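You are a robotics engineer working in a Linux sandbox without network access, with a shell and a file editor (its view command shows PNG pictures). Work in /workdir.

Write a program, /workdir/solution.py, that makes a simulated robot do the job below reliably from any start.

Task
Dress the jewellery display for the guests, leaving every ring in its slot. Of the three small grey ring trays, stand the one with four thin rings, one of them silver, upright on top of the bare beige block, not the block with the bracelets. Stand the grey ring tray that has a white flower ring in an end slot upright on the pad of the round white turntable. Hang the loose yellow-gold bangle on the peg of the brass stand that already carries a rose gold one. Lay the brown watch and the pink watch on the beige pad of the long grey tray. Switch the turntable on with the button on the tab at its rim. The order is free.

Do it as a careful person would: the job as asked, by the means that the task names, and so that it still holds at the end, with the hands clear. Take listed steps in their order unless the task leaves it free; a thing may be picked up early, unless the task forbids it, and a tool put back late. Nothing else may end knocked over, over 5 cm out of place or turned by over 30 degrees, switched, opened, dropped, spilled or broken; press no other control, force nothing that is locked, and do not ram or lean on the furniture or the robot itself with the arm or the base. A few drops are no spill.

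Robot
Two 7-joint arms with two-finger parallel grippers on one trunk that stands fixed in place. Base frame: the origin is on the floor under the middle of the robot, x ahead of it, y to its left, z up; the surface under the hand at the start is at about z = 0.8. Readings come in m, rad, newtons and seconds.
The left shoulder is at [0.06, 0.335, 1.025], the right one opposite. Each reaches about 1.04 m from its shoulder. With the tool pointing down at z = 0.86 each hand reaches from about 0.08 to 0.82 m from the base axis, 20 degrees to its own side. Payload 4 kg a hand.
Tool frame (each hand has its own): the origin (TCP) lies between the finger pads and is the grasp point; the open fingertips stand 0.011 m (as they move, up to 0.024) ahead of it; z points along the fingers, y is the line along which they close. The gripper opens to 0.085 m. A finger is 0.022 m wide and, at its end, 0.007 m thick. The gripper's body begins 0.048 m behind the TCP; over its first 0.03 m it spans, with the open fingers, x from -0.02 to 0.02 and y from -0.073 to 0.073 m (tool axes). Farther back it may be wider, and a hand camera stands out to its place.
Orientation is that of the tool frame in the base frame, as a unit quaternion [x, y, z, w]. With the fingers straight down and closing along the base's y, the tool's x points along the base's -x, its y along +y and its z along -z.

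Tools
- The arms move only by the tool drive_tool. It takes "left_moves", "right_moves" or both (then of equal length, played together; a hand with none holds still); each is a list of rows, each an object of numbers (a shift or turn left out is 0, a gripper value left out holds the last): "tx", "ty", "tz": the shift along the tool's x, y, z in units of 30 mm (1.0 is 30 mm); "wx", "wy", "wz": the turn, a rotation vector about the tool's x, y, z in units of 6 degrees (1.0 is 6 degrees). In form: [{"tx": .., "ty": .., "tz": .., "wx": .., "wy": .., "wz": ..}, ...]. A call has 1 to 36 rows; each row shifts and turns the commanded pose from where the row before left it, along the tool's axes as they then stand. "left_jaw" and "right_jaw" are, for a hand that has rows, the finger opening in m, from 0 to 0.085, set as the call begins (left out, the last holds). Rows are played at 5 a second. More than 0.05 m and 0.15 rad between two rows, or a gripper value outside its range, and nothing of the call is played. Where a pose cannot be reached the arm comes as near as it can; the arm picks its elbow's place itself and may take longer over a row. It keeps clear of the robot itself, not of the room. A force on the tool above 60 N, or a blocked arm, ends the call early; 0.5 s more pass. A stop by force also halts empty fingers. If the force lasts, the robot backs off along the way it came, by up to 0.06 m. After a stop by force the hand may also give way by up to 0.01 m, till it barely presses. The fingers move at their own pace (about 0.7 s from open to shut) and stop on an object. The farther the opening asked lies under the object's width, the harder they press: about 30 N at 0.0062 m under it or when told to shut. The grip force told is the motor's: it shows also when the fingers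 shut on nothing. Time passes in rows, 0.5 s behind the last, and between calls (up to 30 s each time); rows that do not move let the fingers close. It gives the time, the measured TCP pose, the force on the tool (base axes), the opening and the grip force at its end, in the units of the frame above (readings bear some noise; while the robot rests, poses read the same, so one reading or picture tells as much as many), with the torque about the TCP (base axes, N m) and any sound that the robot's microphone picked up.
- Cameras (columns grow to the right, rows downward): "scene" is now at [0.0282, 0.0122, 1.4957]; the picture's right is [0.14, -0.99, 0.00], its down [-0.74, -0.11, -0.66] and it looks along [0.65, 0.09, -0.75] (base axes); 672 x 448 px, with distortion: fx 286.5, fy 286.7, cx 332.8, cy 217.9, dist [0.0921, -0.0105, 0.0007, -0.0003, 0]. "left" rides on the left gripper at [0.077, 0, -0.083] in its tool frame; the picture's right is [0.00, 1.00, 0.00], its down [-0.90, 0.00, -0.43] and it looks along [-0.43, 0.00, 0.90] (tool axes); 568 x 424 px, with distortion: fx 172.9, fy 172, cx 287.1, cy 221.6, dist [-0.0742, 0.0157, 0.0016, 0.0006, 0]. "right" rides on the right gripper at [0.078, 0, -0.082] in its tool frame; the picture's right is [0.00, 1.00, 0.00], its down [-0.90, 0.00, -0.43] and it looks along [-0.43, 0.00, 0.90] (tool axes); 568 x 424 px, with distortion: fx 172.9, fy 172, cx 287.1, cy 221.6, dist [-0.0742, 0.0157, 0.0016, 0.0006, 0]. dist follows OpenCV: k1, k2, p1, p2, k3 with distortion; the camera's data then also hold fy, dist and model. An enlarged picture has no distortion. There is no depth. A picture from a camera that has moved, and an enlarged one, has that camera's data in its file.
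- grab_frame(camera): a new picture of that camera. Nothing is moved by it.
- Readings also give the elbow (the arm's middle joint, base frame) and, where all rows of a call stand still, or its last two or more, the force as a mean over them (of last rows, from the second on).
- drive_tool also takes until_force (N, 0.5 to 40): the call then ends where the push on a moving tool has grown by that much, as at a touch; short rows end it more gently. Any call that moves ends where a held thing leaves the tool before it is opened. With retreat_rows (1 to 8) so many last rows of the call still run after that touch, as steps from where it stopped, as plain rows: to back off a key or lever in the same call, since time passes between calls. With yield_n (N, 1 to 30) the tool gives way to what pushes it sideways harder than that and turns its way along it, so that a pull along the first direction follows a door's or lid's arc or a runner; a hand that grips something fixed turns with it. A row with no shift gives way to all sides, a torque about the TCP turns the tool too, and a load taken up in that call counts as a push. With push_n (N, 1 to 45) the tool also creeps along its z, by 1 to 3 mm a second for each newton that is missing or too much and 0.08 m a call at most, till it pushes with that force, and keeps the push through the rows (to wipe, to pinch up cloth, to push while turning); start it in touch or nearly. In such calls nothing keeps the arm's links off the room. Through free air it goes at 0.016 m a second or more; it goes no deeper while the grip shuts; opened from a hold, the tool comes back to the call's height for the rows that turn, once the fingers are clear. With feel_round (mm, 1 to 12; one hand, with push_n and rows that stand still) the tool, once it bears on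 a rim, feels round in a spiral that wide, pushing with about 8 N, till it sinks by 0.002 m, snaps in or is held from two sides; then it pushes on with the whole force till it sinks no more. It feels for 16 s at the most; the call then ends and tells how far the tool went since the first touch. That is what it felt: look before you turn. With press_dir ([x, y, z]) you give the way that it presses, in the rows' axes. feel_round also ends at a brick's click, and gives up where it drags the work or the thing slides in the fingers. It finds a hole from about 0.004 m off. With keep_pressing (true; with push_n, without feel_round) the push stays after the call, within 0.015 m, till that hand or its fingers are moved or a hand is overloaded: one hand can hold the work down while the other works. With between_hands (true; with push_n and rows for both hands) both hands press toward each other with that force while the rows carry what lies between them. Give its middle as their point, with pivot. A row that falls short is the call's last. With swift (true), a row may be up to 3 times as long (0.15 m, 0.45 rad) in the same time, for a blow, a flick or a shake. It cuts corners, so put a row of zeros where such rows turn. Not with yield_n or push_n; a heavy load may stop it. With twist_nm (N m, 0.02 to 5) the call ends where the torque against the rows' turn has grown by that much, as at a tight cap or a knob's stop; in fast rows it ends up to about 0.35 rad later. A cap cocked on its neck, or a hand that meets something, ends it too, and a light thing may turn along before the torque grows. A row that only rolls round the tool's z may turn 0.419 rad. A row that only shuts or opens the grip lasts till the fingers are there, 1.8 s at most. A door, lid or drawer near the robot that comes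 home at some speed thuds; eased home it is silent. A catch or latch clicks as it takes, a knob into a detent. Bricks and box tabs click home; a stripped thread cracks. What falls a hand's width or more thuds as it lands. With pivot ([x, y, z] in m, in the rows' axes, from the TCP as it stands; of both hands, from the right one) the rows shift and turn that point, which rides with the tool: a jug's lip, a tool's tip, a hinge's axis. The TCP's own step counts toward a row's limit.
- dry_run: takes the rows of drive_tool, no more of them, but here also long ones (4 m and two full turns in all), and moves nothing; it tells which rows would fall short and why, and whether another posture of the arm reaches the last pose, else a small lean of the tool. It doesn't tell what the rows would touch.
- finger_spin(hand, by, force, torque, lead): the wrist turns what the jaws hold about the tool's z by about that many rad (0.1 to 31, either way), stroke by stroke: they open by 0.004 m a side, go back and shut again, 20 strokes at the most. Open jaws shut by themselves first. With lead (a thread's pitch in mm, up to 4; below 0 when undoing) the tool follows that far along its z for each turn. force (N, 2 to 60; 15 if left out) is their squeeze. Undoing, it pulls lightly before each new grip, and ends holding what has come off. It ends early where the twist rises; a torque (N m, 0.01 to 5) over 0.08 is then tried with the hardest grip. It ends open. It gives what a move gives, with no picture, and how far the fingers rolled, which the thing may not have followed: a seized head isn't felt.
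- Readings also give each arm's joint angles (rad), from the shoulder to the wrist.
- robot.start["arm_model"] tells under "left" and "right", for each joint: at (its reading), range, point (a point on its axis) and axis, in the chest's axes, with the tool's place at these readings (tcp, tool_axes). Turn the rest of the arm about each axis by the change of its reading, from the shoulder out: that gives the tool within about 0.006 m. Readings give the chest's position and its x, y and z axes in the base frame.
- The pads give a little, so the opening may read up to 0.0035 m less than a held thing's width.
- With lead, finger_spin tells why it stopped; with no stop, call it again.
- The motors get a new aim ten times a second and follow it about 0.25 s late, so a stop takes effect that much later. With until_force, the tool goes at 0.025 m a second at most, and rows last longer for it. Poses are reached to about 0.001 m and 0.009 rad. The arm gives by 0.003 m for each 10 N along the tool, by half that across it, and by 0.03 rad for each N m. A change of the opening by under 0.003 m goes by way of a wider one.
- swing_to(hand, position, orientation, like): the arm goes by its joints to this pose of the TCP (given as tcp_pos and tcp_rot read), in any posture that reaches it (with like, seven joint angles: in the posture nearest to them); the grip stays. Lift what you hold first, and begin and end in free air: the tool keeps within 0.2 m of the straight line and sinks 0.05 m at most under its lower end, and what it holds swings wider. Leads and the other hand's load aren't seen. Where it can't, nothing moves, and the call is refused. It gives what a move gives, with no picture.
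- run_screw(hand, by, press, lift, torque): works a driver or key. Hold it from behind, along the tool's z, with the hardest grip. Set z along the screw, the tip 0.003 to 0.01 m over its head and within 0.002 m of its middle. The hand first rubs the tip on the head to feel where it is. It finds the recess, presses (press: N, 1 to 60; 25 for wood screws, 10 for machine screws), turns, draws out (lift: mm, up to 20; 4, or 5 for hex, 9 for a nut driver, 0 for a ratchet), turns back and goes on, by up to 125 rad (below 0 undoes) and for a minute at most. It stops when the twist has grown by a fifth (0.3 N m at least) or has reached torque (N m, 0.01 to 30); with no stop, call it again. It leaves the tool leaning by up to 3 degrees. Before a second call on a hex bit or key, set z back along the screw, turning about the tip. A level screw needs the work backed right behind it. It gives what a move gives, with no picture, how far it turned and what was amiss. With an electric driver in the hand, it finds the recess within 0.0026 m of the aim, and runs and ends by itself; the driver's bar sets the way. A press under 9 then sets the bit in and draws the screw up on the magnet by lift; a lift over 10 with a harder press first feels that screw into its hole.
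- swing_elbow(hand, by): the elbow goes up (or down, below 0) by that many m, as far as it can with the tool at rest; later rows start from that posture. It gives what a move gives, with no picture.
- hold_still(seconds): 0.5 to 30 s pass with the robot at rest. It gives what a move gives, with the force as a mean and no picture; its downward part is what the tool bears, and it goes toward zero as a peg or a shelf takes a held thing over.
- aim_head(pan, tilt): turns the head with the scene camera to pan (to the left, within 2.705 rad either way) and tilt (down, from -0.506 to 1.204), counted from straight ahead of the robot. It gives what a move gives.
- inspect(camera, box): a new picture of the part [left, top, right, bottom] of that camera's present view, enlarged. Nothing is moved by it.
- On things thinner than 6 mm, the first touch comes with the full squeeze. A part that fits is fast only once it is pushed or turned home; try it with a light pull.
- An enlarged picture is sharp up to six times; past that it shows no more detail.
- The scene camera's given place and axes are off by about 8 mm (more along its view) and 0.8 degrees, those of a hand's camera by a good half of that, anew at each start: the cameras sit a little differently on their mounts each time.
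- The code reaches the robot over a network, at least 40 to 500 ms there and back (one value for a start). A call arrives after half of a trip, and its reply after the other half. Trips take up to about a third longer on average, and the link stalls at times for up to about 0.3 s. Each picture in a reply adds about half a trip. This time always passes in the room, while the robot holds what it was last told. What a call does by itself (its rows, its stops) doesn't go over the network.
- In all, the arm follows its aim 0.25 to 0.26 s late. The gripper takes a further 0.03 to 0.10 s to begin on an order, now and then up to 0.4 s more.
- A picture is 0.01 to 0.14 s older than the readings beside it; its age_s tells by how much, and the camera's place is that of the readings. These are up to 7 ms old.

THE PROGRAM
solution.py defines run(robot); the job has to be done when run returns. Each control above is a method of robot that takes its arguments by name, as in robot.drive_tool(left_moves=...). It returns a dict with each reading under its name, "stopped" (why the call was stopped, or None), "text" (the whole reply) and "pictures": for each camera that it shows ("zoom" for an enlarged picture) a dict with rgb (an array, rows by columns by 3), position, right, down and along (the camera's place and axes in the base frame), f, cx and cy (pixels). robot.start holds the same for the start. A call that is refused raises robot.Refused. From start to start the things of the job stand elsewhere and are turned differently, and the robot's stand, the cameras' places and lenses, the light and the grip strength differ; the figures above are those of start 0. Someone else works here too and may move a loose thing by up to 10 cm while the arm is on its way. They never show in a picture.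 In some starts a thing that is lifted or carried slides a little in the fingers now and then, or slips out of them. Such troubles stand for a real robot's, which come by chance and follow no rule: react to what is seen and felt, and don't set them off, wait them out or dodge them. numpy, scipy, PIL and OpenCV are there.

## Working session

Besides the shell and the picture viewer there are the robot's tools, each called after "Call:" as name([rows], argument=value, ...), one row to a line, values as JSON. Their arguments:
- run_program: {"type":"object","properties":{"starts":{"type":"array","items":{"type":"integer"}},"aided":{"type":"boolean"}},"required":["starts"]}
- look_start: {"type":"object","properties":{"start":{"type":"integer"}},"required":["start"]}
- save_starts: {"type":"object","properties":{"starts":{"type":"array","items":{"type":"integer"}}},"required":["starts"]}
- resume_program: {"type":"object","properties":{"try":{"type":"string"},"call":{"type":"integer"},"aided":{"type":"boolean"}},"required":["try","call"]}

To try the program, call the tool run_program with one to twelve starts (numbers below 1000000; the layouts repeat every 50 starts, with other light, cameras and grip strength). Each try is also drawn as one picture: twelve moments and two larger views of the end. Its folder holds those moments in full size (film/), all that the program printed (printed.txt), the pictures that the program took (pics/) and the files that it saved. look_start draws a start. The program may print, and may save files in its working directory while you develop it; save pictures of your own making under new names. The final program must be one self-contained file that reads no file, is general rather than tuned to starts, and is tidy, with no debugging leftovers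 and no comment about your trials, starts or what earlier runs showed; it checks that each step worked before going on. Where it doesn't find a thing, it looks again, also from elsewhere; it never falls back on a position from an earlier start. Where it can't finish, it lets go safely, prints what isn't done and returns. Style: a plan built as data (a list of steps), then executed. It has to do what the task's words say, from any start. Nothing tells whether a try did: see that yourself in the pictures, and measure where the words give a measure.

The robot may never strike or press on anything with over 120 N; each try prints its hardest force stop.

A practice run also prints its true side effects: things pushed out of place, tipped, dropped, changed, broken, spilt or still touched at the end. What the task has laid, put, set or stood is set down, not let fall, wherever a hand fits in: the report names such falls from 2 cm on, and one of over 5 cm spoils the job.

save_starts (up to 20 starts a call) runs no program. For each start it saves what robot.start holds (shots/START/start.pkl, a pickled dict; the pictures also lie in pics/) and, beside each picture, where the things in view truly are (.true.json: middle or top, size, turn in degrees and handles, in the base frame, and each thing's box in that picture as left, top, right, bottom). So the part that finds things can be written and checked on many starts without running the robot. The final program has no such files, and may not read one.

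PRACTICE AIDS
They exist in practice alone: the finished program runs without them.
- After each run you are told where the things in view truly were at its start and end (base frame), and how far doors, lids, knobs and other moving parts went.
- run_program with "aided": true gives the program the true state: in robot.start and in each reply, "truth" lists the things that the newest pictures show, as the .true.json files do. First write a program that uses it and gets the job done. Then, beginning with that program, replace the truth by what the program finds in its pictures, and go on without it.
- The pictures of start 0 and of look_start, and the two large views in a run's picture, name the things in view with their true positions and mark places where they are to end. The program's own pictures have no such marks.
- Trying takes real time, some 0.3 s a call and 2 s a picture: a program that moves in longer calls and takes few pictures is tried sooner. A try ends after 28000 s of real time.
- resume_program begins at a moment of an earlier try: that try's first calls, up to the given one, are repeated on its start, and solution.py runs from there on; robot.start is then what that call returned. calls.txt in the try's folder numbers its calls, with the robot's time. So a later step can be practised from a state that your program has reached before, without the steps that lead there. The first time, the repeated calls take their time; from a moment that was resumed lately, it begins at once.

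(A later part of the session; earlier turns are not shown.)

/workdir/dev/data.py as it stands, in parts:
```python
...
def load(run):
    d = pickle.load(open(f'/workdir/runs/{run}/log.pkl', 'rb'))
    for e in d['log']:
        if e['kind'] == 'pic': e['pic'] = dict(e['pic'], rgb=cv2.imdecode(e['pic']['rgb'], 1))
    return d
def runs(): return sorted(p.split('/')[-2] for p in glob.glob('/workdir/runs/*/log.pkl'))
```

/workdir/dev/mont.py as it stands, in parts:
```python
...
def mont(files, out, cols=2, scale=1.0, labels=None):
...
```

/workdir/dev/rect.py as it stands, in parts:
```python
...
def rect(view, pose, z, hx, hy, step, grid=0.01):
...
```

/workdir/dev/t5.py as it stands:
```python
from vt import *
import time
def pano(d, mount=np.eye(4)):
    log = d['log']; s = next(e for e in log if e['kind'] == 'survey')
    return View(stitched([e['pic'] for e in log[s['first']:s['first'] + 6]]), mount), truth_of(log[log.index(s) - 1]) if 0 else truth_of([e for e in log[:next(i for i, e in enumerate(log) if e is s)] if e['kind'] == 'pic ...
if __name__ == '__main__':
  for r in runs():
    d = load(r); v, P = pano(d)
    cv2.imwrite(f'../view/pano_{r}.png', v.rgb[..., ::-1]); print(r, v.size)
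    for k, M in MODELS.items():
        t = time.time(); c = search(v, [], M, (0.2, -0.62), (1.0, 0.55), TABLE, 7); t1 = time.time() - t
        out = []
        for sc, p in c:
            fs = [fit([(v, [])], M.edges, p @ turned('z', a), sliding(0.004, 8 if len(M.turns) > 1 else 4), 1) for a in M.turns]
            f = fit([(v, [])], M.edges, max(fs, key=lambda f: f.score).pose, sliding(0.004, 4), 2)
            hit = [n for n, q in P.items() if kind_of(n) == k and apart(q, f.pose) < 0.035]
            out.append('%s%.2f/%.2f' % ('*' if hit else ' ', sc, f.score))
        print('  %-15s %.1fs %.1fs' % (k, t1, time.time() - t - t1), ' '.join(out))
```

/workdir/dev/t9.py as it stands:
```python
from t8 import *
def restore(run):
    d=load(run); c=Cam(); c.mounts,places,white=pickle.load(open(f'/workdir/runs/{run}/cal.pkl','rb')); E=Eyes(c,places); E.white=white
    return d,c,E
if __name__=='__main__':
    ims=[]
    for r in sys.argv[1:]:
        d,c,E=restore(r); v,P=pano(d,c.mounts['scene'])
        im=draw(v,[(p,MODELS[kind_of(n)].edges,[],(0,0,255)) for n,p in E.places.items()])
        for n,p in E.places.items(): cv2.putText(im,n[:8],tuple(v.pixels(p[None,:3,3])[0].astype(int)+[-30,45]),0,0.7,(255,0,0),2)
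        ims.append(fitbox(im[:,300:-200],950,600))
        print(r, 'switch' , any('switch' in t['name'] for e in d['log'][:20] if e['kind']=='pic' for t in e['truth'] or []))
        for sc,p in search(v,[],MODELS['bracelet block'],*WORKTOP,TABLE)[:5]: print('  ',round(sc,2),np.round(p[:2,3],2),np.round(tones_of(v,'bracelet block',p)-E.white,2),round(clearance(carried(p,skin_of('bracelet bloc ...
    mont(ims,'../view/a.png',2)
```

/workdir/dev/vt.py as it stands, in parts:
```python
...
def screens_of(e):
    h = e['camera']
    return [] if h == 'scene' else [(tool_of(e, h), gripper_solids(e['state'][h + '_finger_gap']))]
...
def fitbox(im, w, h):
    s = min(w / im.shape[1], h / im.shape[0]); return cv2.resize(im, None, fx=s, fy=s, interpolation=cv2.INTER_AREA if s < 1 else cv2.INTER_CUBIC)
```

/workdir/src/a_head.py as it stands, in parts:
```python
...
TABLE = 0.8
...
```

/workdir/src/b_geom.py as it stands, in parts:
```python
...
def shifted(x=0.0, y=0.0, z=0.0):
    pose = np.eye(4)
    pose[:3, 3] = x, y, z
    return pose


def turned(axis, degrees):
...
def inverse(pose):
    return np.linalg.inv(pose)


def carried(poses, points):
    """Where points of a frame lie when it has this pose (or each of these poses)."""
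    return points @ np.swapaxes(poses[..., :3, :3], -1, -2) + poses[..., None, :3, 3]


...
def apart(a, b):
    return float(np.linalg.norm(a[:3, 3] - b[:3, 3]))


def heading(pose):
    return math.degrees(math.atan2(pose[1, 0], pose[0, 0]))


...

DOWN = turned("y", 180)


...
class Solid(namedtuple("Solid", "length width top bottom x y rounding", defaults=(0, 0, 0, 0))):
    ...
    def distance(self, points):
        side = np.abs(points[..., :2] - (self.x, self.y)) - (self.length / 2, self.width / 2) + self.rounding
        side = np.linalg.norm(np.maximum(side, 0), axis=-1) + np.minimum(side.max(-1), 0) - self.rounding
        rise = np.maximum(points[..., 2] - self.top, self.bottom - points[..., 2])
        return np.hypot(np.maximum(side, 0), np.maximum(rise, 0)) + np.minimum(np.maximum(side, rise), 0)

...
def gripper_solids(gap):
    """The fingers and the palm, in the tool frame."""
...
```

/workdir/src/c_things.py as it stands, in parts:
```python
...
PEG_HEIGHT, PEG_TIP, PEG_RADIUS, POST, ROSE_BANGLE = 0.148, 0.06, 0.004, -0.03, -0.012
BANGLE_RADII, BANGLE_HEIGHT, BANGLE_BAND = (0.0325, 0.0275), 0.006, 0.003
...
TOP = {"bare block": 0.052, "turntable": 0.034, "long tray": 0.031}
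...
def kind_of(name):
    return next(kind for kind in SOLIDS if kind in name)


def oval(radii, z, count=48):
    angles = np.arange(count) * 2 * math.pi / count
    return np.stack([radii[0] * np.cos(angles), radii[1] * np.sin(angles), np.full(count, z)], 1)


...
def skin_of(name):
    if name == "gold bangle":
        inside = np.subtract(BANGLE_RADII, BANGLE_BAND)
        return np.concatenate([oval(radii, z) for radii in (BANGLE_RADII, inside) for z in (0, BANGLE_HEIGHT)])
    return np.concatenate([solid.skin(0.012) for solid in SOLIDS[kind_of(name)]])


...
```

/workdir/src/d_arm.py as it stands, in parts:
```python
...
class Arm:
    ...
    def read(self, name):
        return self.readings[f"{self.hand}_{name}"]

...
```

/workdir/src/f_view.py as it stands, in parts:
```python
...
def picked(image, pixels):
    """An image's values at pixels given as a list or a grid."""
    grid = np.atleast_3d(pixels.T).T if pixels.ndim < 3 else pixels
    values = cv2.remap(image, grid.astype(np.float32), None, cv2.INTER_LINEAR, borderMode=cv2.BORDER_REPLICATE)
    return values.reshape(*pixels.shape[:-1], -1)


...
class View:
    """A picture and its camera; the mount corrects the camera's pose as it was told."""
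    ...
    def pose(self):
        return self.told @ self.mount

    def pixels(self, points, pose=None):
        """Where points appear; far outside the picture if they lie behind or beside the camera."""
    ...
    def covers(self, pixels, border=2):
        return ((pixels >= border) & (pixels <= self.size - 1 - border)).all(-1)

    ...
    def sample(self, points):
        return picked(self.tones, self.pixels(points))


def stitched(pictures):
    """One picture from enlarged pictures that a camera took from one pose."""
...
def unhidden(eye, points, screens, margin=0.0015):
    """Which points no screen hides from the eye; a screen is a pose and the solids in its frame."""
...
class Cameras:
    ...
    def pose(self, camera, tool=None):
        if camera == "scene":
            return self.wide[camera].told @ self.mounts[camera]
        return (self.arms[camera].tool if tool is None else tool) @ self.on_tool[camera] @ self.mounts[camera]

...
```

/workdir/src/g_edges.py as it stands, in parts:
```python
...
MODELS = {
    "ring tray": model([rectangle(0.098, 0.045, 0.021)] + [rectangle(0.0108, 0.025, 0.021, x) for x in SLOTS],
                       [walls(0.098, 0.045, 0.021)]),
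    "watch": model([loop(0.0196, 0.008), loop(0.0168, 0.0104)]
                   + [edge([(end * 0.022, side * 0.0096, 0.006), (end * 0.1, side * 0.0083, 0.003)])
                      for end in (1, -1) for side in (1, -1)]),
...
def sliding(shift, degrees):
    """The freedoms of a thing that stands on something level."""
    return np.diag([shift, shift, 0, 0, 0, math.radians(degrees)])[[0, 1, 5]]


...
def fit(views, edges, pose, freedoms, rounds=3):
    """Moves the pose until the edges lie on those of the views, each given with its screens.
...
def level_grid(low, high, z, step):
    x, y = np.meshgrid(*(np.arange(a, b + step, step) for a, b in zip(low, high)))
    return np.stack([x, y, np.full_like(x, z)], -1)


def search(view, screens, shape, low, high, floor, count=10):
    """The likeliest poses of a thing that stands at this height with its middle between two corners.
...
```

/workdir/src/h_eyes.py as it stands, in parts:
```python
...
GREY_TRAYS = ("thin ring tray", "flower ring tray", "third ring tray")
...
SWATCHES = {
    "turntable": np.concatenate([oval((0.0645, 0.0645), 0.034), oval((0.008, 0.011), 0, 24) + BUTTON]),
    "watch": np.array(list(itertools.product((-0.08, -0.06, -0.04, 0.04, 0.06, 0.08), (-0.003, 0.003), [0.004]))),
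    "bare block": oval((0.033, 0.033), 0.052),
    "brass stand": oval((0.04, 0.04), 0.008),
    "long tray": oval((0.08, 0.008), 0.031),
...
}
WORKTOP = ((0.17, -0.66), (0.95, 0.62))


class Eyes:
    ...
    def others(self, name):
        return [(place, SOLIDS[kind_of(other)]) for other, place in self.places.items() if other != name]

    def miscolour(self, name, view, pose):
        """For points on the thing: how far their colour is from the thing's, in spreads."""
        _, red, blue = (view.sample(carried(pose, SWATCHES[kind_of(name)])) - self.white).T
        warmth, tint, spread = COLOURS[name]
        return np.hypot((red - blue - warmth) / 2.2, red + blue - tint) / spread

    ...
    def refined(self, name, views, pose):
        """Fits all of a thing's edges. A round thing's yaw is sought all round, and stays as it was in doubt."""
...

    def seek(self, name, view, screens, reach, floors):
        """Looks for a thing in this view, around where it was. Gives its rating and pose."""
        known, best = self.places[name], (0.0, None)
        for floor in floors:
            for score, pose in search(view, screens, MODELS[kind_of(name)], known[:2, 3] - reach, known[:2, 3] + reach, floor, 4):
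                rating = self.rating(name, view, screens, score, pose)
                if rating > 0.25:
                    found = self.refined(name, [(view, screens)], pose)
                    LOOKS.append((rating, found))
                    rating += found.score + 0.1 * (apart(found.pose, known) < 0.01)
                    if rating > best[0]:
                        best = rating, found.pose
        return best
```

```bash
cd /workdir/dev && export OMP_NUM_THREADS=1 OPENBLAS_NUM_THREADS=1 && cat > t6.py <<'E'
from t9 import *
from rect import rect
def trays(run):
    """(true name, kind of view, view, pose) for scene zooms and first hand looks"""
    d,c,E=restore(run); log=d['log']; M=MODELS['ring tray']; v0,P=pano(d,c.mounts['scene'])
    s=next(e for e in log if e['kind']=='survey'); out=[]
    zs=[View(e['pic'],c.mounts['scene']) for e in log[s['first']+6:s['first']+9] if e['kind']=='pic']
    hs=[(View(log[e['first']]['pic'],c.mounts[e['args'][0]]),screens_of(log[e['first']]),e['args'][1]) for e in log if e['kind']=='find']
    for g in GREY_TRAYS:
        p=E.places[g]; n=next((n for n in GREY_TRAYS[:2] if apart(P[n],p)<0.02),GREY_TRAYS[2])
        v=max([z for z in zs if z.covers(z.pixels(carried(p,M.outline[:,:3]))).all()]+[v0],key=lambda z:z.focal[0])
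        out.append((n,'a',v,fit([(v,[])],M.edges,p,sliding(0.003,3)).pose))
        for v,sc,m in hs:
            if m==n:
                f=fit([(v,sc)],M.edges,p,sliding(0.006,4))
                if f.score>0.2: out.append((n,'hand',v,f.pose))
                break
    return sorted(out,key=lambda a:(a[1],a[0])),E
if __name__=='__main__':
    ims=[];L=[]
    for r in sys.argv[1:]:
        T,E=trays(r)
        for n,c,v,p in T: ims.append(rect(v,p,0.027,0.052,0.024,0.00033,0)); L.append(n[:5])
        while len(ims)%6: ims.append(ims[-1]*0); L.append('')
    mont(ims,'../view/a.png',6,1,L)
E
python3 t6.py 007_start1 007_start3 007_start5 007_start6 007_start8 007_start9 007_start10 007_start11 007_start12
```

```text
(no output)
```

View /workdir/view/a.png

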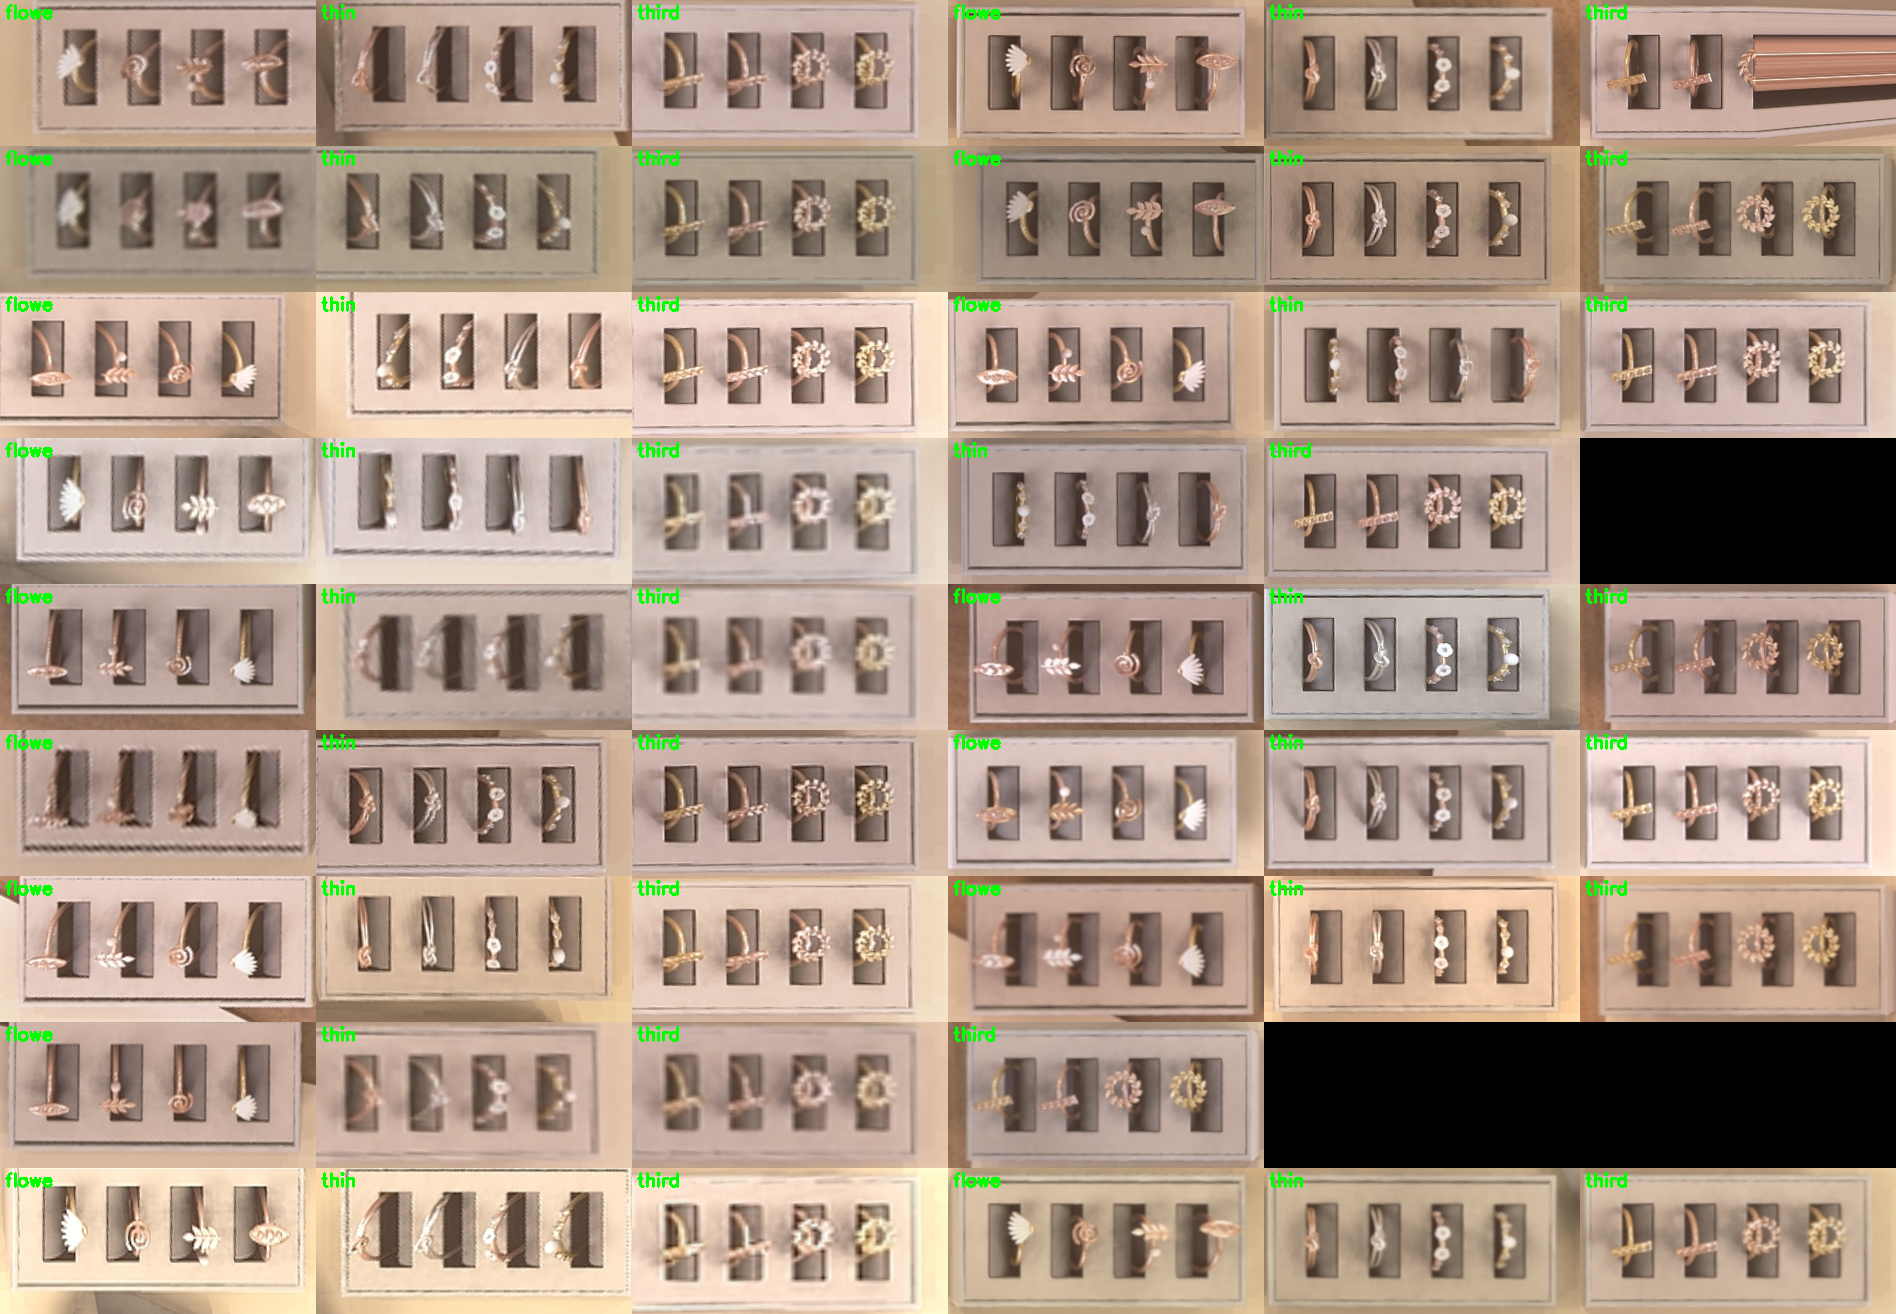

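```bash
cd /workdir/dev && export OMP_NUM_THREADS=1 OPENBLAS_NUM_THREADS=1 && cat > /tmp/a.py <<'E'
import sys; sys.path.insert(0,'/workdir/dev')
from t6 import *
out={}
for r in runs():
    if not os.path.exists(f'/workdir/runs/{r}/cal.pkl'): continue
    T,E=trays(r); out[r]=[]
    for n,c,v,p in T:
        g=level_grid((-0.045,-0.018),(0.045,0.018),0.028,0.0005)
        t=v.sample(carried(p,g)); ref=np.median(v.sample(carried(p,SWATCHES['ring tray'])),0)
        out[r].append((n,c,t-ref,g,v.focal[0]/np.linalg.norm(v.pose[:3,3]-p[:3,3])/1000))
pickle.dump(out,open('/tmp/rings.pkl','wb'))
E
python3 /tmp/a.py; cat > /tmp/b.py <<'E'
import pickle,numpy as np,cv2
from scipy import ndimage
D=pickle.load(open('/tmp/rings.pkl','rb'))
def feats(t,g):
    x=np.abs(g[...,0]); br,red,blue=np.moveaxis(t,-1,0); warm=red-blue; tint=red+blue
    white=br-warm
    disc=cv2.getStructuringElement(cv2.MORPH_ELLIPSE,(11,11))
    fan=ndimage.percentile_filter(white,20,footprint=disc)[(x>0.023)&(x<0.041)&(np.abs(g[...,1])<0.014)].max()
    inner=(x<0.0213)&(np.abs(g[...,1])<0.014)
    rose=np.maximum(red-0.06,0)
    silver=np.minimum(np.maximum(-warm-0.03,0),np.maximum(br+0.1,0))
    metal=np.hypot(red,blue)
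    return fan,100*rose[inner].mean(),100*silver[inner].mean(),100*(np.maximum(metal-0.08,0)[np.abs(g[...,1])<0.014]).mean()
for r,L in D.items():
    s='%-12s'%r
    for c in ('a','hand'):
        for k in range(4):
            s+=' '+'/'.join(next(('%4.1f'%(feats(t,g)[k]*(10 if k==0 else 1)) for n,cc,t,g,res in L if cc==c and n.startswith(m)),'   -') for m in ('flow','thin','third'))+' '
        s+='|'
    print(s)
E
python3 /tmp/b.py
```

```text
005_start4    3.1/-0.1/ 0.2   2.9/ 3.2/ 2.3   0.0/ 0.4/ 0.1   2.9/ 4.2/ 3.5 |  3.3/ 0.3/   -   2.5/ 1.0/   -   0.1/ 0.6/   -   2.5/ 1.8/   - |
006_start2    4.6/ 0.0/ 0.2   1.7/ 0.2/ 2.5   0.2/ 0.7/ 0.0   1.8/ 0.8/ 3.5 |  3.8/ 0.5/   -   1.8/ 2.2/   -   0.2/ 0.8/   -   2.8/ 2.6/   - |
006_start63   4.2/ 0.8/ 0.0   4.7/ 0.6/ 2.9   0.0/ 1.2/ 0.0   4.3/ 1.6/ 3.4 |  3.5/ 0.1/   -   3.0/ 0.7/   -   0.0/ 0.9/   -   2.8/ 1.5/   - |
006_start7    4.0/-0.1/ 0.2   4.7/ 1.2/ 3.0   0.1/ 0.5/ 0.0   4.8/ 2.1/ 4.2 |  4.1/ 0.4/   -   2.6/ 2.0/   -   0.1/ 0.7/   -   2.7/ 2.7/   - |
007_start1    3.3/ 0.3/ 0.1   3.9/ 2.6/ 4.2   0.0/ 0.6/ 0.0   4.5/ 3.2/ 5.5 |  3.4/ 1.0/ 0.4   4.1/ 1.3/ 9.5   0.1/ 0.8/ 0.0   3.7/ 2.9/12.2 |
007_start10   3.2/ 0.1/ 0.2   4.7/ 0.8/ 4.8   0.2/ 0.5/ 0.0   5.4/ 1.5/ 5.6 |  4.6/ 0.5/ 1.0   2.6/ 0.7/ 3.1   0.8/ 0.6/ 0.0   3.0/ 1.6/ 3.8 |
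007_start11   3.3/ 0.0/ 0.1   3.2/ 1.0/ 2.1   0.0/ 0.3/ 0.1   2.9/ 2.1/ 3.3 |    -/   -/ 0.0     -/   -/ 3.6     -/   -/ 0.0     -/   -/ 4.6 |
007_start12   3.9/-0.1/ 0.6   4.1/ 3.9/ 3.0   0.4/ 0.5/ 0.1   3.6/ 4.7/ 5.2 |  3.5/ 0.9/-0.1   4.0/ 0.8/ 3.3   0.1/ 0.7/ 0.0   3.2/ 1.5/ 4.1 |
007_start14   1.4/ 0.6/ 0.2   3.4/ 1.0/ 3.0   0.0/ 0.1/ 0.0   4.1/ 2.3/ 4.6 |  2.0/ 0.3/ 0.1   2.6/ 0.8/ 4.0   0.1/ 0.5/ 0.0   3.7/ 1.5/ 5.0 |
007_start15   3.5/ 0.3/ 0.4   3.6/ 1.3/ 3.7   0.1/ 0.5/ 0.0   3.9/ 2.0/ 5.3 |  3.4/ 0.5/ 0.8   3.0/ 1.0/ 4.2   0.0/ 0.8/ 0.0   2.9/ 1.7/ 5.1 |
007_start16   2.8/ 0.1/ 0.1   6.5/ 1.0/ 3.5   0.0/ 0.5/ 0.0   5.5/ 1.3/ 4.1 |  4.2/ 0.5/ 0.1   3.0/ 1.6/ 2.6   0.1/ 0.7/ 0.0   2.5/ 2.3/ 3.4 |
007_start3    3.3/ 0.1/ 0.1   2.3/ 0.7/ 2.4   0.0/ 0.9/ 0.0   2.0/ 1.6/ 2.9 |  3.1/ 0.1/ 0.2   2.6/ 1.3/ 4.1   0.0/ 0.9/ 0.0   2.4/ 2.2/ 4.1 |
007_start5    2.9/ 0.2/ 0.2   2.9/ 2.8/ 4.4   0.0/ 0.4/ 0.1   3.3/ 4.1/ 6.4 |  3.0/ 0.5/ 0.3   2.9/ 2.4/ 3.7   0.1/ 0.3/ 0.0   3.0/ 2.7/ 5.3 |
007_start6    2.5/ 0.1/ 0.5   1.8/ 1.1/ 2.2   0.0/ 0.2/ 0.0   1.9/ 2.5/ 3.4 |    -/ 0.3/ 0.4     -/ 1.9/ 3.1     -/ 0.4/ 0.0     -/ 2.7/ 4.3 |
007_start8    3.0/ 0.1/ 0.1   3.0/ 2.9/ 2.3   0.0/ 0.3/ 0.0   3.3/ 3.8/ 3.9 |  3.9/ 0.5/ 0.2   3.3/ 1.1/ 3.9   0.6/ 0.5/ 0.0   3.8/ 2.3/ 5.7 |
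007_start9    1.3/ 0.2/ 0.2   5.0/ 2.5/ 5.2   0.0/ 0.2/ 0.0   5.3/ 4.5/ 7.7 |  2.9/ 0.2/ 0.2   3.4/ 1.3/ 3.8   0.1/ 0.2/ 0.0   3.9/ 2.9/ 5.9 |
```

```bash
cd /workdir
cd dev && export OMP_NUM_THREADS=1 OPENBLAS_NUM_THREADS=1 && cat > /tmp/a.py <<'E'
import sys; sys.path.insert(0,'/workdir/dev')
from t9 import *
ims=[]
for r in ['007_start3','007_start5','007_start8','007_start9','007_start12','007_start14','007_start15','007_start16']:
    d,c,E=restore(r); log=d['log']
    i=[i for i,e in enumerate(log) if e['kind']=='find' and e['args'][1]=='gold bangle'][-1]
    p=log[i-1]; v=View(p['pic'],c.mounts[p['camera']]); S=E.places['brass stand']
    t=[t for t in p['truth'] if t['name']=='gold bangle'][0]; ro=[t for t in p['all'].values() if 'rose gold bangle' in t['name'] and t['centre'][2]>0.88][0]
    print(r,np.round(carried(inverse(S),np.array([t['centre'],ro['centre']])),3).tolist(),t['size'],t.get('tilt'),ro['size'])
    px=v.pixels(np.array([t['centre']]))[0].astype(int); im=cv2.copyMakeBorder(v.rgb[...,::-1],150,150,150,150,0)
    ims.append(cv2.resize(im[px[1]+30:px[1]+270,px[0]+30:px[0]+270],(230,230)))
    s=[e for e in log if e['kind']=='survey'][-1]; w=View(stitched([e['pic'] for e in log[s['first']:s['first']+6]]),c.mounts['scene'])
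    px=w.pixels(np.array([t['centre']]))[0].astype(int); im=cv2.copyMakeBorder(w.rgb[...,::-1],150,150,150,150,0)
    ims.append(cv2.resize(im[px[1]+60:px[1]+240,px[0]+60:px[0]+240],(230,230)))
mont(ims[::2]+ims[1::2],'/tmp/a.png',8)
ims=[]
for r in ['007_start1','007_start6','007_start12','007_start16']:
    d,c,E=restore(r); v,P=pano(d,c.mounts['scene'])
    g=level_grid((0.2,-0.75),(1.1,0.75),TABLE,0.0033); t=v.sample(g)-E.white; warm=(t[...,1]-t[...,2])
    ims.append(np.rot90(cv2.applyColorMap(np.clip(warm*200+30,0,255).astype(np.uint8),cv2.COLORMAP_JET))[:,::-1])
mont(ims,'/tmp/b.png',4); mont(['/tmp/a.png','/tmp/b.png'],'../view/a.png',1)
im=cv2.imread('../view/a.png'); cv2.imwrite('../view/a.png',im[:460+275])
E
python3 /tmp/a.py
```

```text
007_start3 [[0.021, -0.002, 0.124], [-0.013, 0.001, 0.122]] [0.065, 0.055, 0.006] 87 [0.062, 0.062, 0.004]
007_start5 [[0.009, 0.0, 0.122], [-0.012, 0.0, 0.122]] [0.065, 0.055, 0.006] 88 [0.062, 0.062, 0.004]
007_start8 [[0.023, 0.002, 0.123], [-0.012, 0.001, 0.122]] [0.065, 0.055, 0.006] 86 [0.062, 0.062, 0.004]
007_start9 [[0.022, -0.0, 0.124], [-0.013, -0.001, 0.122]] [0.065, 0.055, 0.006] 86 [0.062, 0.062, 0.004]
007_start12 [[0.015, -0.002, 0.123], [-0.012, -0.001, 0.122]] [0.065, 0.055, 0.006] 88 [0.062, 0.062, 0.004]
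007_start14 [[0.023, -0.002, 0.124], [-0.012, -0.0, 0.122]] [0.065, 0.055, 0.006] 86 [0.062, 0.062, 0.004]
007_start15 [[-0.003, 0.001, 0.125], [-0.012, 0.0, 0.122]] [0.065, 0.055, 0.006] 107 [0.062, 0.062, 0.004]
007_start16 [[0.02, 0.0, 0.123], [-0.012, 0.0, 0.122]] [0.065, 0.055, 0.006] 88 [0.062, 0.062, 0.004]
```

View /workdir/view/a.png

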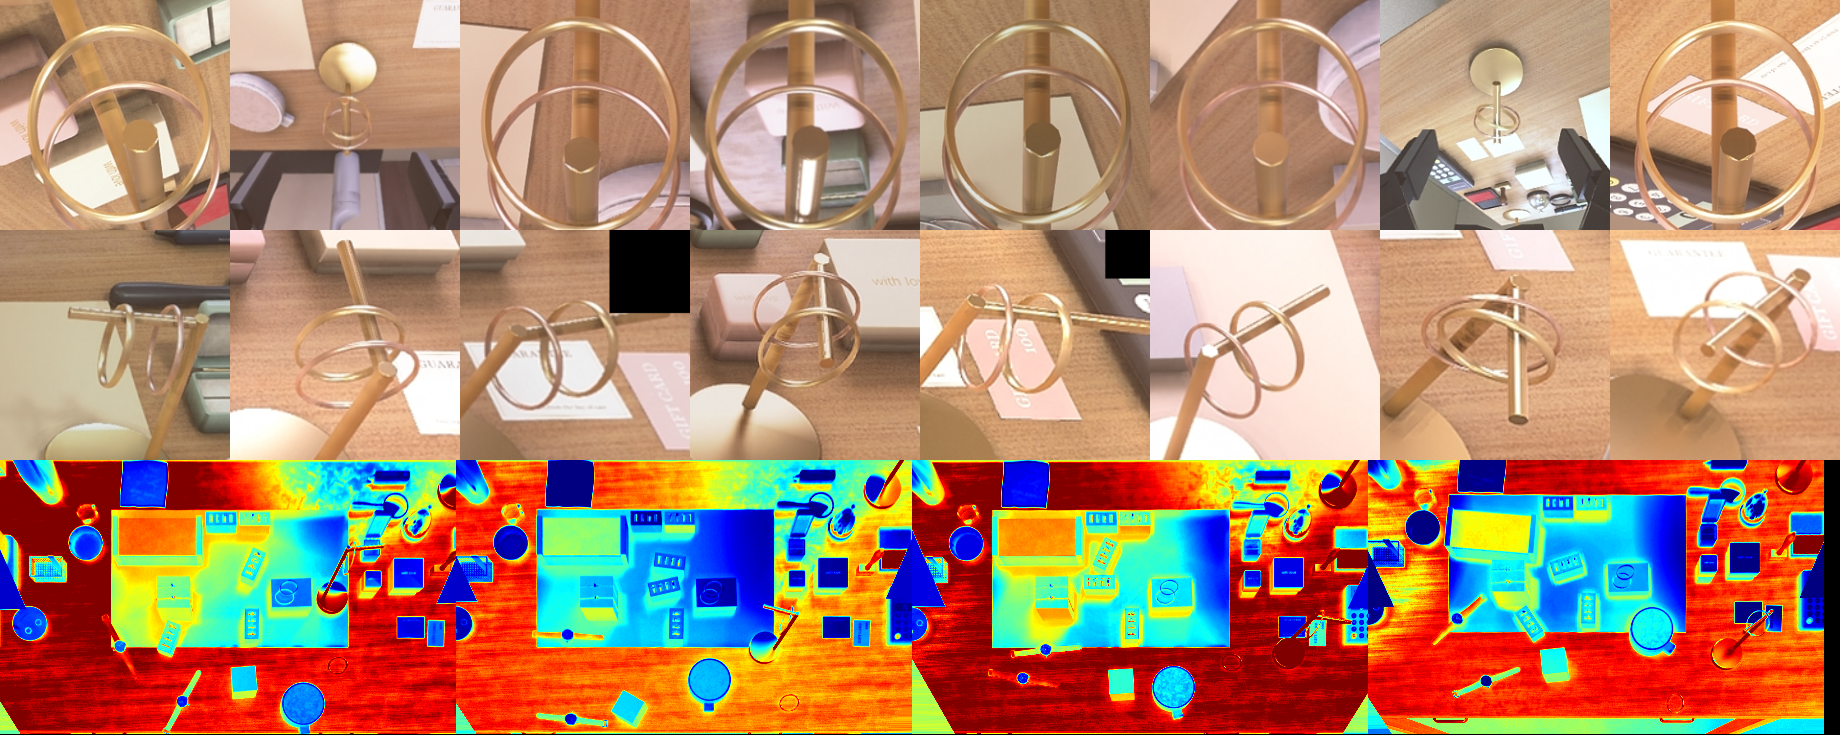

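```bash
cd /workdir && python3 - <<'E'
p='src/h_eyes.py'; s=open(p).read()
s=s[:s.index("    def seek(")]+'''    def clutter(self, view):
        """Points on top of what else stands beside the mat: all that is paler than the table and no known thing."""
        grid = level_grid((0.25, -0.7), (1.0, 0.7), TABLE, 0.005)
        tones = view.sample(grid) - self.white
        warmth = tones[..., 1] - tones[..., 2]
        pale = (warmth < 0.7 * np.percentile(warmth, 80)) & picked(view.rgb, view.pixels(grid)).any(-1)
        patches, _ = ndimage.label(ndimage.binary_opening(pale, iterations=2))
        mat = 1 + np.bincount(patches.ravel(), minlength=2)[1:].argmax()
        unknown = unhidden(view.pose[:3, 3], grid.reshape(-1, 3), self.others(None), 0.008).reshape(pale.shape)
        return grid[ndimage.binary_opening((patches > 0) & (patches != mat) & unknown, iterations=3)] + (0, 0, 0.06)

    def rings(self, name, view, screens):
        """What a view shows of a tray's rings: the white flower in an end slot, and thin rings with a silver one."""
        pose = fit([(view, screens)], MODELS["ring tray"].edges, self.places[name], sliding(0.006, 3)).pose
        grid = level_grid((-0.045, -0.018), (0.045, 0.018), 0.028, 0.0005)
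        tray = np.median(view.sample(carried(pose, SWATCHES["ring tray"])), 0)
        light, red, blue = np.moveaxis(view.sample(carried(pose, grid)) - tray, -1, 0)
        along, slots = np.abs(grid[..., 0]), np.abs(grid[..., 1]) < 0.014
        white = ndimage.percentile_filter(light - red + blue, 20, footprint=disc(5))
        silver = np.minimum(blue - red - 0.03, light + 0.1).clip(0)
        gold = (np.hypot(red, blue) - 0.08).clip(0)
        return np.array([4 * white[slots & (along > 0.023) & (along < 0.041)].max(),
                         150 * silver[slots & (along < 0.0213)].mean() - 15 * gold[slots].mean()])

    def name_trays(self, rings):
        """Gives the grey trays their right names, from what was seen of the rings of each."""
        flower = max(rings, key=lambda name: rings[name][0])
        thin, *third = sorted((name for name in rings if name != flower), key=lambda name: -rings[name][1])
        places = [self.places.pop(name) for name in (thin, flower, *third)]
        self.places.update(zip(GREY_TRAYS, places))

    def resting(self, name, pose, eye):
        """The pose in which a thing that is seen at this one would rest on whatever lies under it."""
        skin, level = skin_of(name), turned("z", heading(pose))
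        feet = 0.95 * skin[skin[:, 2] < 1e-4]
        for _ in range(3):
            points, ground = carried(shifted(*pose[:3, 3]) @ level, feet), np.full(len(feet), TABLE)
            for place, solids in self.others(name):
                local = carried(inverse(place), points)
                for solid in solids:
                    if solid.bottom == 0 and solid.top < 0.06:
                        local[:, 2] = solid.top
                        ground = np.where(solid.distance(local) < 1e-6, np.maximum(ground, place[2, 3] + solid.top), ground)
            plane = np.column_stack([np.ones(len(feet)), feet[:, :2]])
            z, pitch, roll = optimize.linprog([1, 0, 0], -plane, -ground, bounds=[(None, None), (-1, 1), (-1, 1)]).x
            pose = (shifted(*eye + (pose[:3, 3] - eye) * (eye[2] - z) / (eye[2] - pose[2, 3])) @ level
                    @ turned("y", -math.degrees(math.atan(pitch))) @ turned("x", math.degrees(math.atan(roll))))
        return pose

    def on_peg(self, view, screens):
        """Fits of the gold bangle as it would hang at places along the peg, before the rose gold one."""
        stand, edges = self.places["brass stand"], MODELS["gold bangle"].edges
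        freedoms = np.diag([0.004, 0.003, 0.005, 0.35, 0.25, 0])
        for x in np.arange(0, PEG_TIP, 0.008):
            pose = stand @ shifted(x, 0, PEG_HEIGHT - 0.024) @ turned("y", 90) @ shifted(z=-BANGLE_HEIGHT / 2)
            for chosen in ([0, 1, 2], [2, 3, 4], [0, 1, 2]):
                found = fit([(view, screens)], edges, pose, freedoms[chosen], 2)
                pose = found.pose
            if carried(inverse(stand) @ pose, edges[:, :3])[:, 0].mean() > ROSE_BANGLE + 0.005:
                yield found

    def seek(self, name, view, screens, reach=0.13):
        """Looks for a thing where it was and within this reach, and notes its place. False if it is not seen."""
        shape, known = MODELS[kind_of(name)], self.places.get(name)
        low, high = WORKTOP
        fits = []
        if known is not None:
            low, high = np.maximum(low, known[:2, 3] - reach), np.minimum(high, known[:2, 3] + reach)
            fits.append((0.04, fit([(view, screens + self.others(name))], shape.edges, known, sliding(0.005, 4))))
        if name == "gold bangle" and "brass stand" in self.places:
            fits += [(0.0, found) for found in self.on_peg(view, screens)]
        for floor in (0, 0.017, 0.034, 0.052) if kind_of(name) in PORTABLE else (0,):
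            for score, pose in search(view, screens, shape, low, high, TABLE + floor, 6):
                rating = self.rating(name, view, screens, score, pose)
                if rating > 0.33:
                    rest = self.resting(name, pose, view.pose[:3, 3]) if kind_of(name) in PORTABLE else pose
                    if abs(rest[2, 3] - pose[2, 3]) < 0.016:
                        found = self.refined(name, [(view, screens)], rest)
                        fits += [(0.0, found)] * int(rating + found.score > 0.6)
        evidence = [(bonus + (found.score - 0.1) * found.count / len(shape.edges), found.pose) for bonus, found in fits
                    if found.score > 0.15 and found.count > 0.12 * len(shape.edges)
                    and np.median(self.miscolour(name, view, found.pose)) < self.OFF_COLOUR]
        LOOKS[:] = [(bonus, found, np.median(self.miscolour(name, view, found.pose))) for bonus, found in fits]
        if evidence:
            self.places[name] = max(evidence, key=lambda entry: entry[0])[1]
        return bool(evidence)

    OFF_COLOUR = 99

    def in_hand(self, name, view, tool, gap, held):
        """The tool's pose in the frame of the thing that it holds: as given, unless the thing has clearly slid."""
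        views, edges = [(view, [(tool, gripper_solids(gap))])], MODELS[kind_of(name)].edges
        at_tool = np.column_stack([carried(held, edges[:, :3]) * 0 + carried(inverse(held), edges[:, :3]),
                                   edges[:, 3:6] @ held[:3, :3], edges[:, 6:9] @ held[:3, :3], edges[:, 9]])
        kept = fit(views, at_tool, tool, np.diag([0.002] * 3 + [0] * 3)[:3])
        slid = fit(views, at_tool, tool, np.diag([0.012, 0, 0.012, 0, 0.3, 0])[[0, 2, 4]])
        slid = fit(views, at_tool, slid.pose, np.diag([0.002] * 3 + [0] * 3)[:3])
        LOOKS[:] = [kept, slid]
        return held @ inverse(slid.pose) @ tool if slid.score > max(0.15, kept.score + 0.04) else held

    def spin(self, before, after):
        """How much more the turntable's pad has changed between two views than the table round it."""
        def change(radii):
            points = carried(self.places["turntable"], np.concatenate([oval((r, r), TOP["turntable"], 120) for r in radii]))
            difference = (after.sample(points) - before.sample(points))[after.covers(after.pixels(points)), 0]
            return np.abs(difference - np.median(difference)).mean()

        return change(np.linspace(0.02, 0.055, 8)) / (change(np.linspace(0.085, 0.12, 8)) + 1e-4)


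'''
s=s.replace("carried(held, edges[:, :3]) * 0 + ","")
s=s.replace('''WORKTOP = ((0.17, -0.66), (0.95, 0.62))
''','''WORKTOP = ((0.17, -0.66), (0.95, 0.62))
PORTABLE = ("watch", "gold bangle", "ring tray")
''')
open(p,'w').write(s)
p='src/b_geom.py'; s=open(p).read()
s=s.replace('''DOWN = turned("y", 180)
''','''def disc(radius):
    return np.hypot(*np.mgrid[-radius:radius + 1, -radius:radius + 1]) < radius + 0.5


DOWN = turned("y", 180)
''')
open(p,'w').write(s)
E
cd dev; cat > t11.py <<'E'
"""hanging bangle, in-hand, clutter"""
from t9 import *
np.set_printoptions(suppress=True,linewidth=200)
ims=[]
for r in sys.argv[1:]:
    d,c,E=restore(r); log=d['log']; n='gold bangle'; v0,P=pano(d,c.mounts['scene']); S=E.places['brass stand']
    pts=E.clutter(v0); im=v0.rgb[...,::-1].copy()
    for p in v0.pixels(pts-[0,0,0.06]).astype(int): cv2.circle(im,tuple(p),2,(255,0,0),-1)
    ims.append(fitbox(im,630,300))
    fs=[i for i,e in enumerate(log) if e['kind']=='find' and e['args'][1]==n]; s=[e for e in log if e['kind']=='survey'][-1]
    w=View(stitched([e['pic'] for e in log[s['first']:s['first']+6]]),c.mounts['scene'])
    st=[log[i-1] for i,e in enumerate(log) if e['kind']=='find' and e['args'][1]=='brass stand']
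    V=[('neg scene',v0,[]),('pos scene',w,[]),('pos hand',View(log[fs[-1]-1]['pic'],c.mounts[log[fs[-1]-1]['camera']]),screens_of(log[fs[-1]-1]))]
    t=carried(inverse(S),np.array([[t for t in log[fs[-1]-1]['all'].values() if t['name']==n][0]['centre']]))[0]
    s='%-12s x %.3f z %.3f'%(r,t[0],t[2])
    for k,v,sc in V:
        L=sorted(E.on_peg(v,sc),key=lambda f:-f.score); f=L[0]
        s+=' | %s %.2f x %.3f col %.1f'%(k,f.score,(inverse(S)@f.pose@shifted(z=0.003))[0,3],np.median(E.miscolour(n,v,f.pose)))
    print(s,flush=True)
mont(ims,'../view/a.png',3)
E
export OMP_NUM_THREADS=1 OPENBLAS_NUM_THREADS=1; python3 t11.py 006_start63 006_start2 006_start7 007_start3 007_start5 007_start8 007_start9 007_start12 007_start14 007_start15 007_start16 007_start1
```

```text
006_start63  x 0.022 z 0.124 | neg scene 0.21 x -0.002 col 1.8 | pos scene 0.30 x 0.028 col 0.9 | pos hand 0.26 x 0.025 col 1.1
006_start2   x 0.027 z 0.129 | neg scene 0.06 x 0.025 col 0.6 | pos scene 0.15 x 0.032 col 0.8 | pos hand 0.15 x -0.001 col 2.3
006_start7   x 0.023 z 0.123 | neg scene 0.22 x -0.004 col 0.9 | pos scene 0.23 x 0.018 col 1.0 | pos hand 0.26 x 0.023 col 0.8
007_start3   x 0.021 z 0.124 | neg scene 0.09 x 0.006 col 1.1 | pos scene 0.17 x 0.023 col 1.3 | pos hand 0.19 x 0.026 col 1.1
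007_start5   x 0.009 z 0.122 | neg scene 0.09 x 0.001 col 1.0 | pos scene 0.23 x 0.012 col 0.6 | pos hand 0.20 x 0.018 col 0.8
007_start8   x 0.023 z 0.123 | neg scene 0.07 x 0.022 col 2.6 | pos scene 0.25 x 0.023 col 1.0 | pos hand 0.21 x 0.019 col 0.8
007_start9   x 0.022 z 0.124 | neg scene 0.16 x -0.003 col 1.6 | pos scene 0.28 x 0.031 col 0.8 | pos hand 0.23 x 0.019 col 0.9
007_start12  x 0.015 z 0.123 | neg scene 0.07 x 0.056 col 1.0 | pos scene 0.19 x 0.018 col 1.1 | pos hand 0.23 x 0.013 col 0.7
007_start14  x 0.023 z 0.124 | neg scene 0.05 x 0.016 col 2.4 | pos scene 0.34 x 0.023 col 0.5 | pos hand 0.27 x 0.025 col 0.6
007_start15  x -0.003 z 0.125 | neg scene 0.18 x -0.005 col 1.2 | pos scene 0.16 x -0.003 col 1.0 | pos hand 0.17 x 0.069 col 1.3
007_start16  x 0.020 z 0.123 | neg scene 0.20 x 0.002 col 1.8 | pos scene 0.27 x 0.021 col 0.9 | pos hand 0.21 x 0.020 col 0.9
007_start1   x 0.022 z 0.124 | neg scene 0.13 x -0.002 col 0.8 | pos scene 0.17 x 0.023 col 0.8 | pos hand 0.21 x 0.025 col 1.2
```

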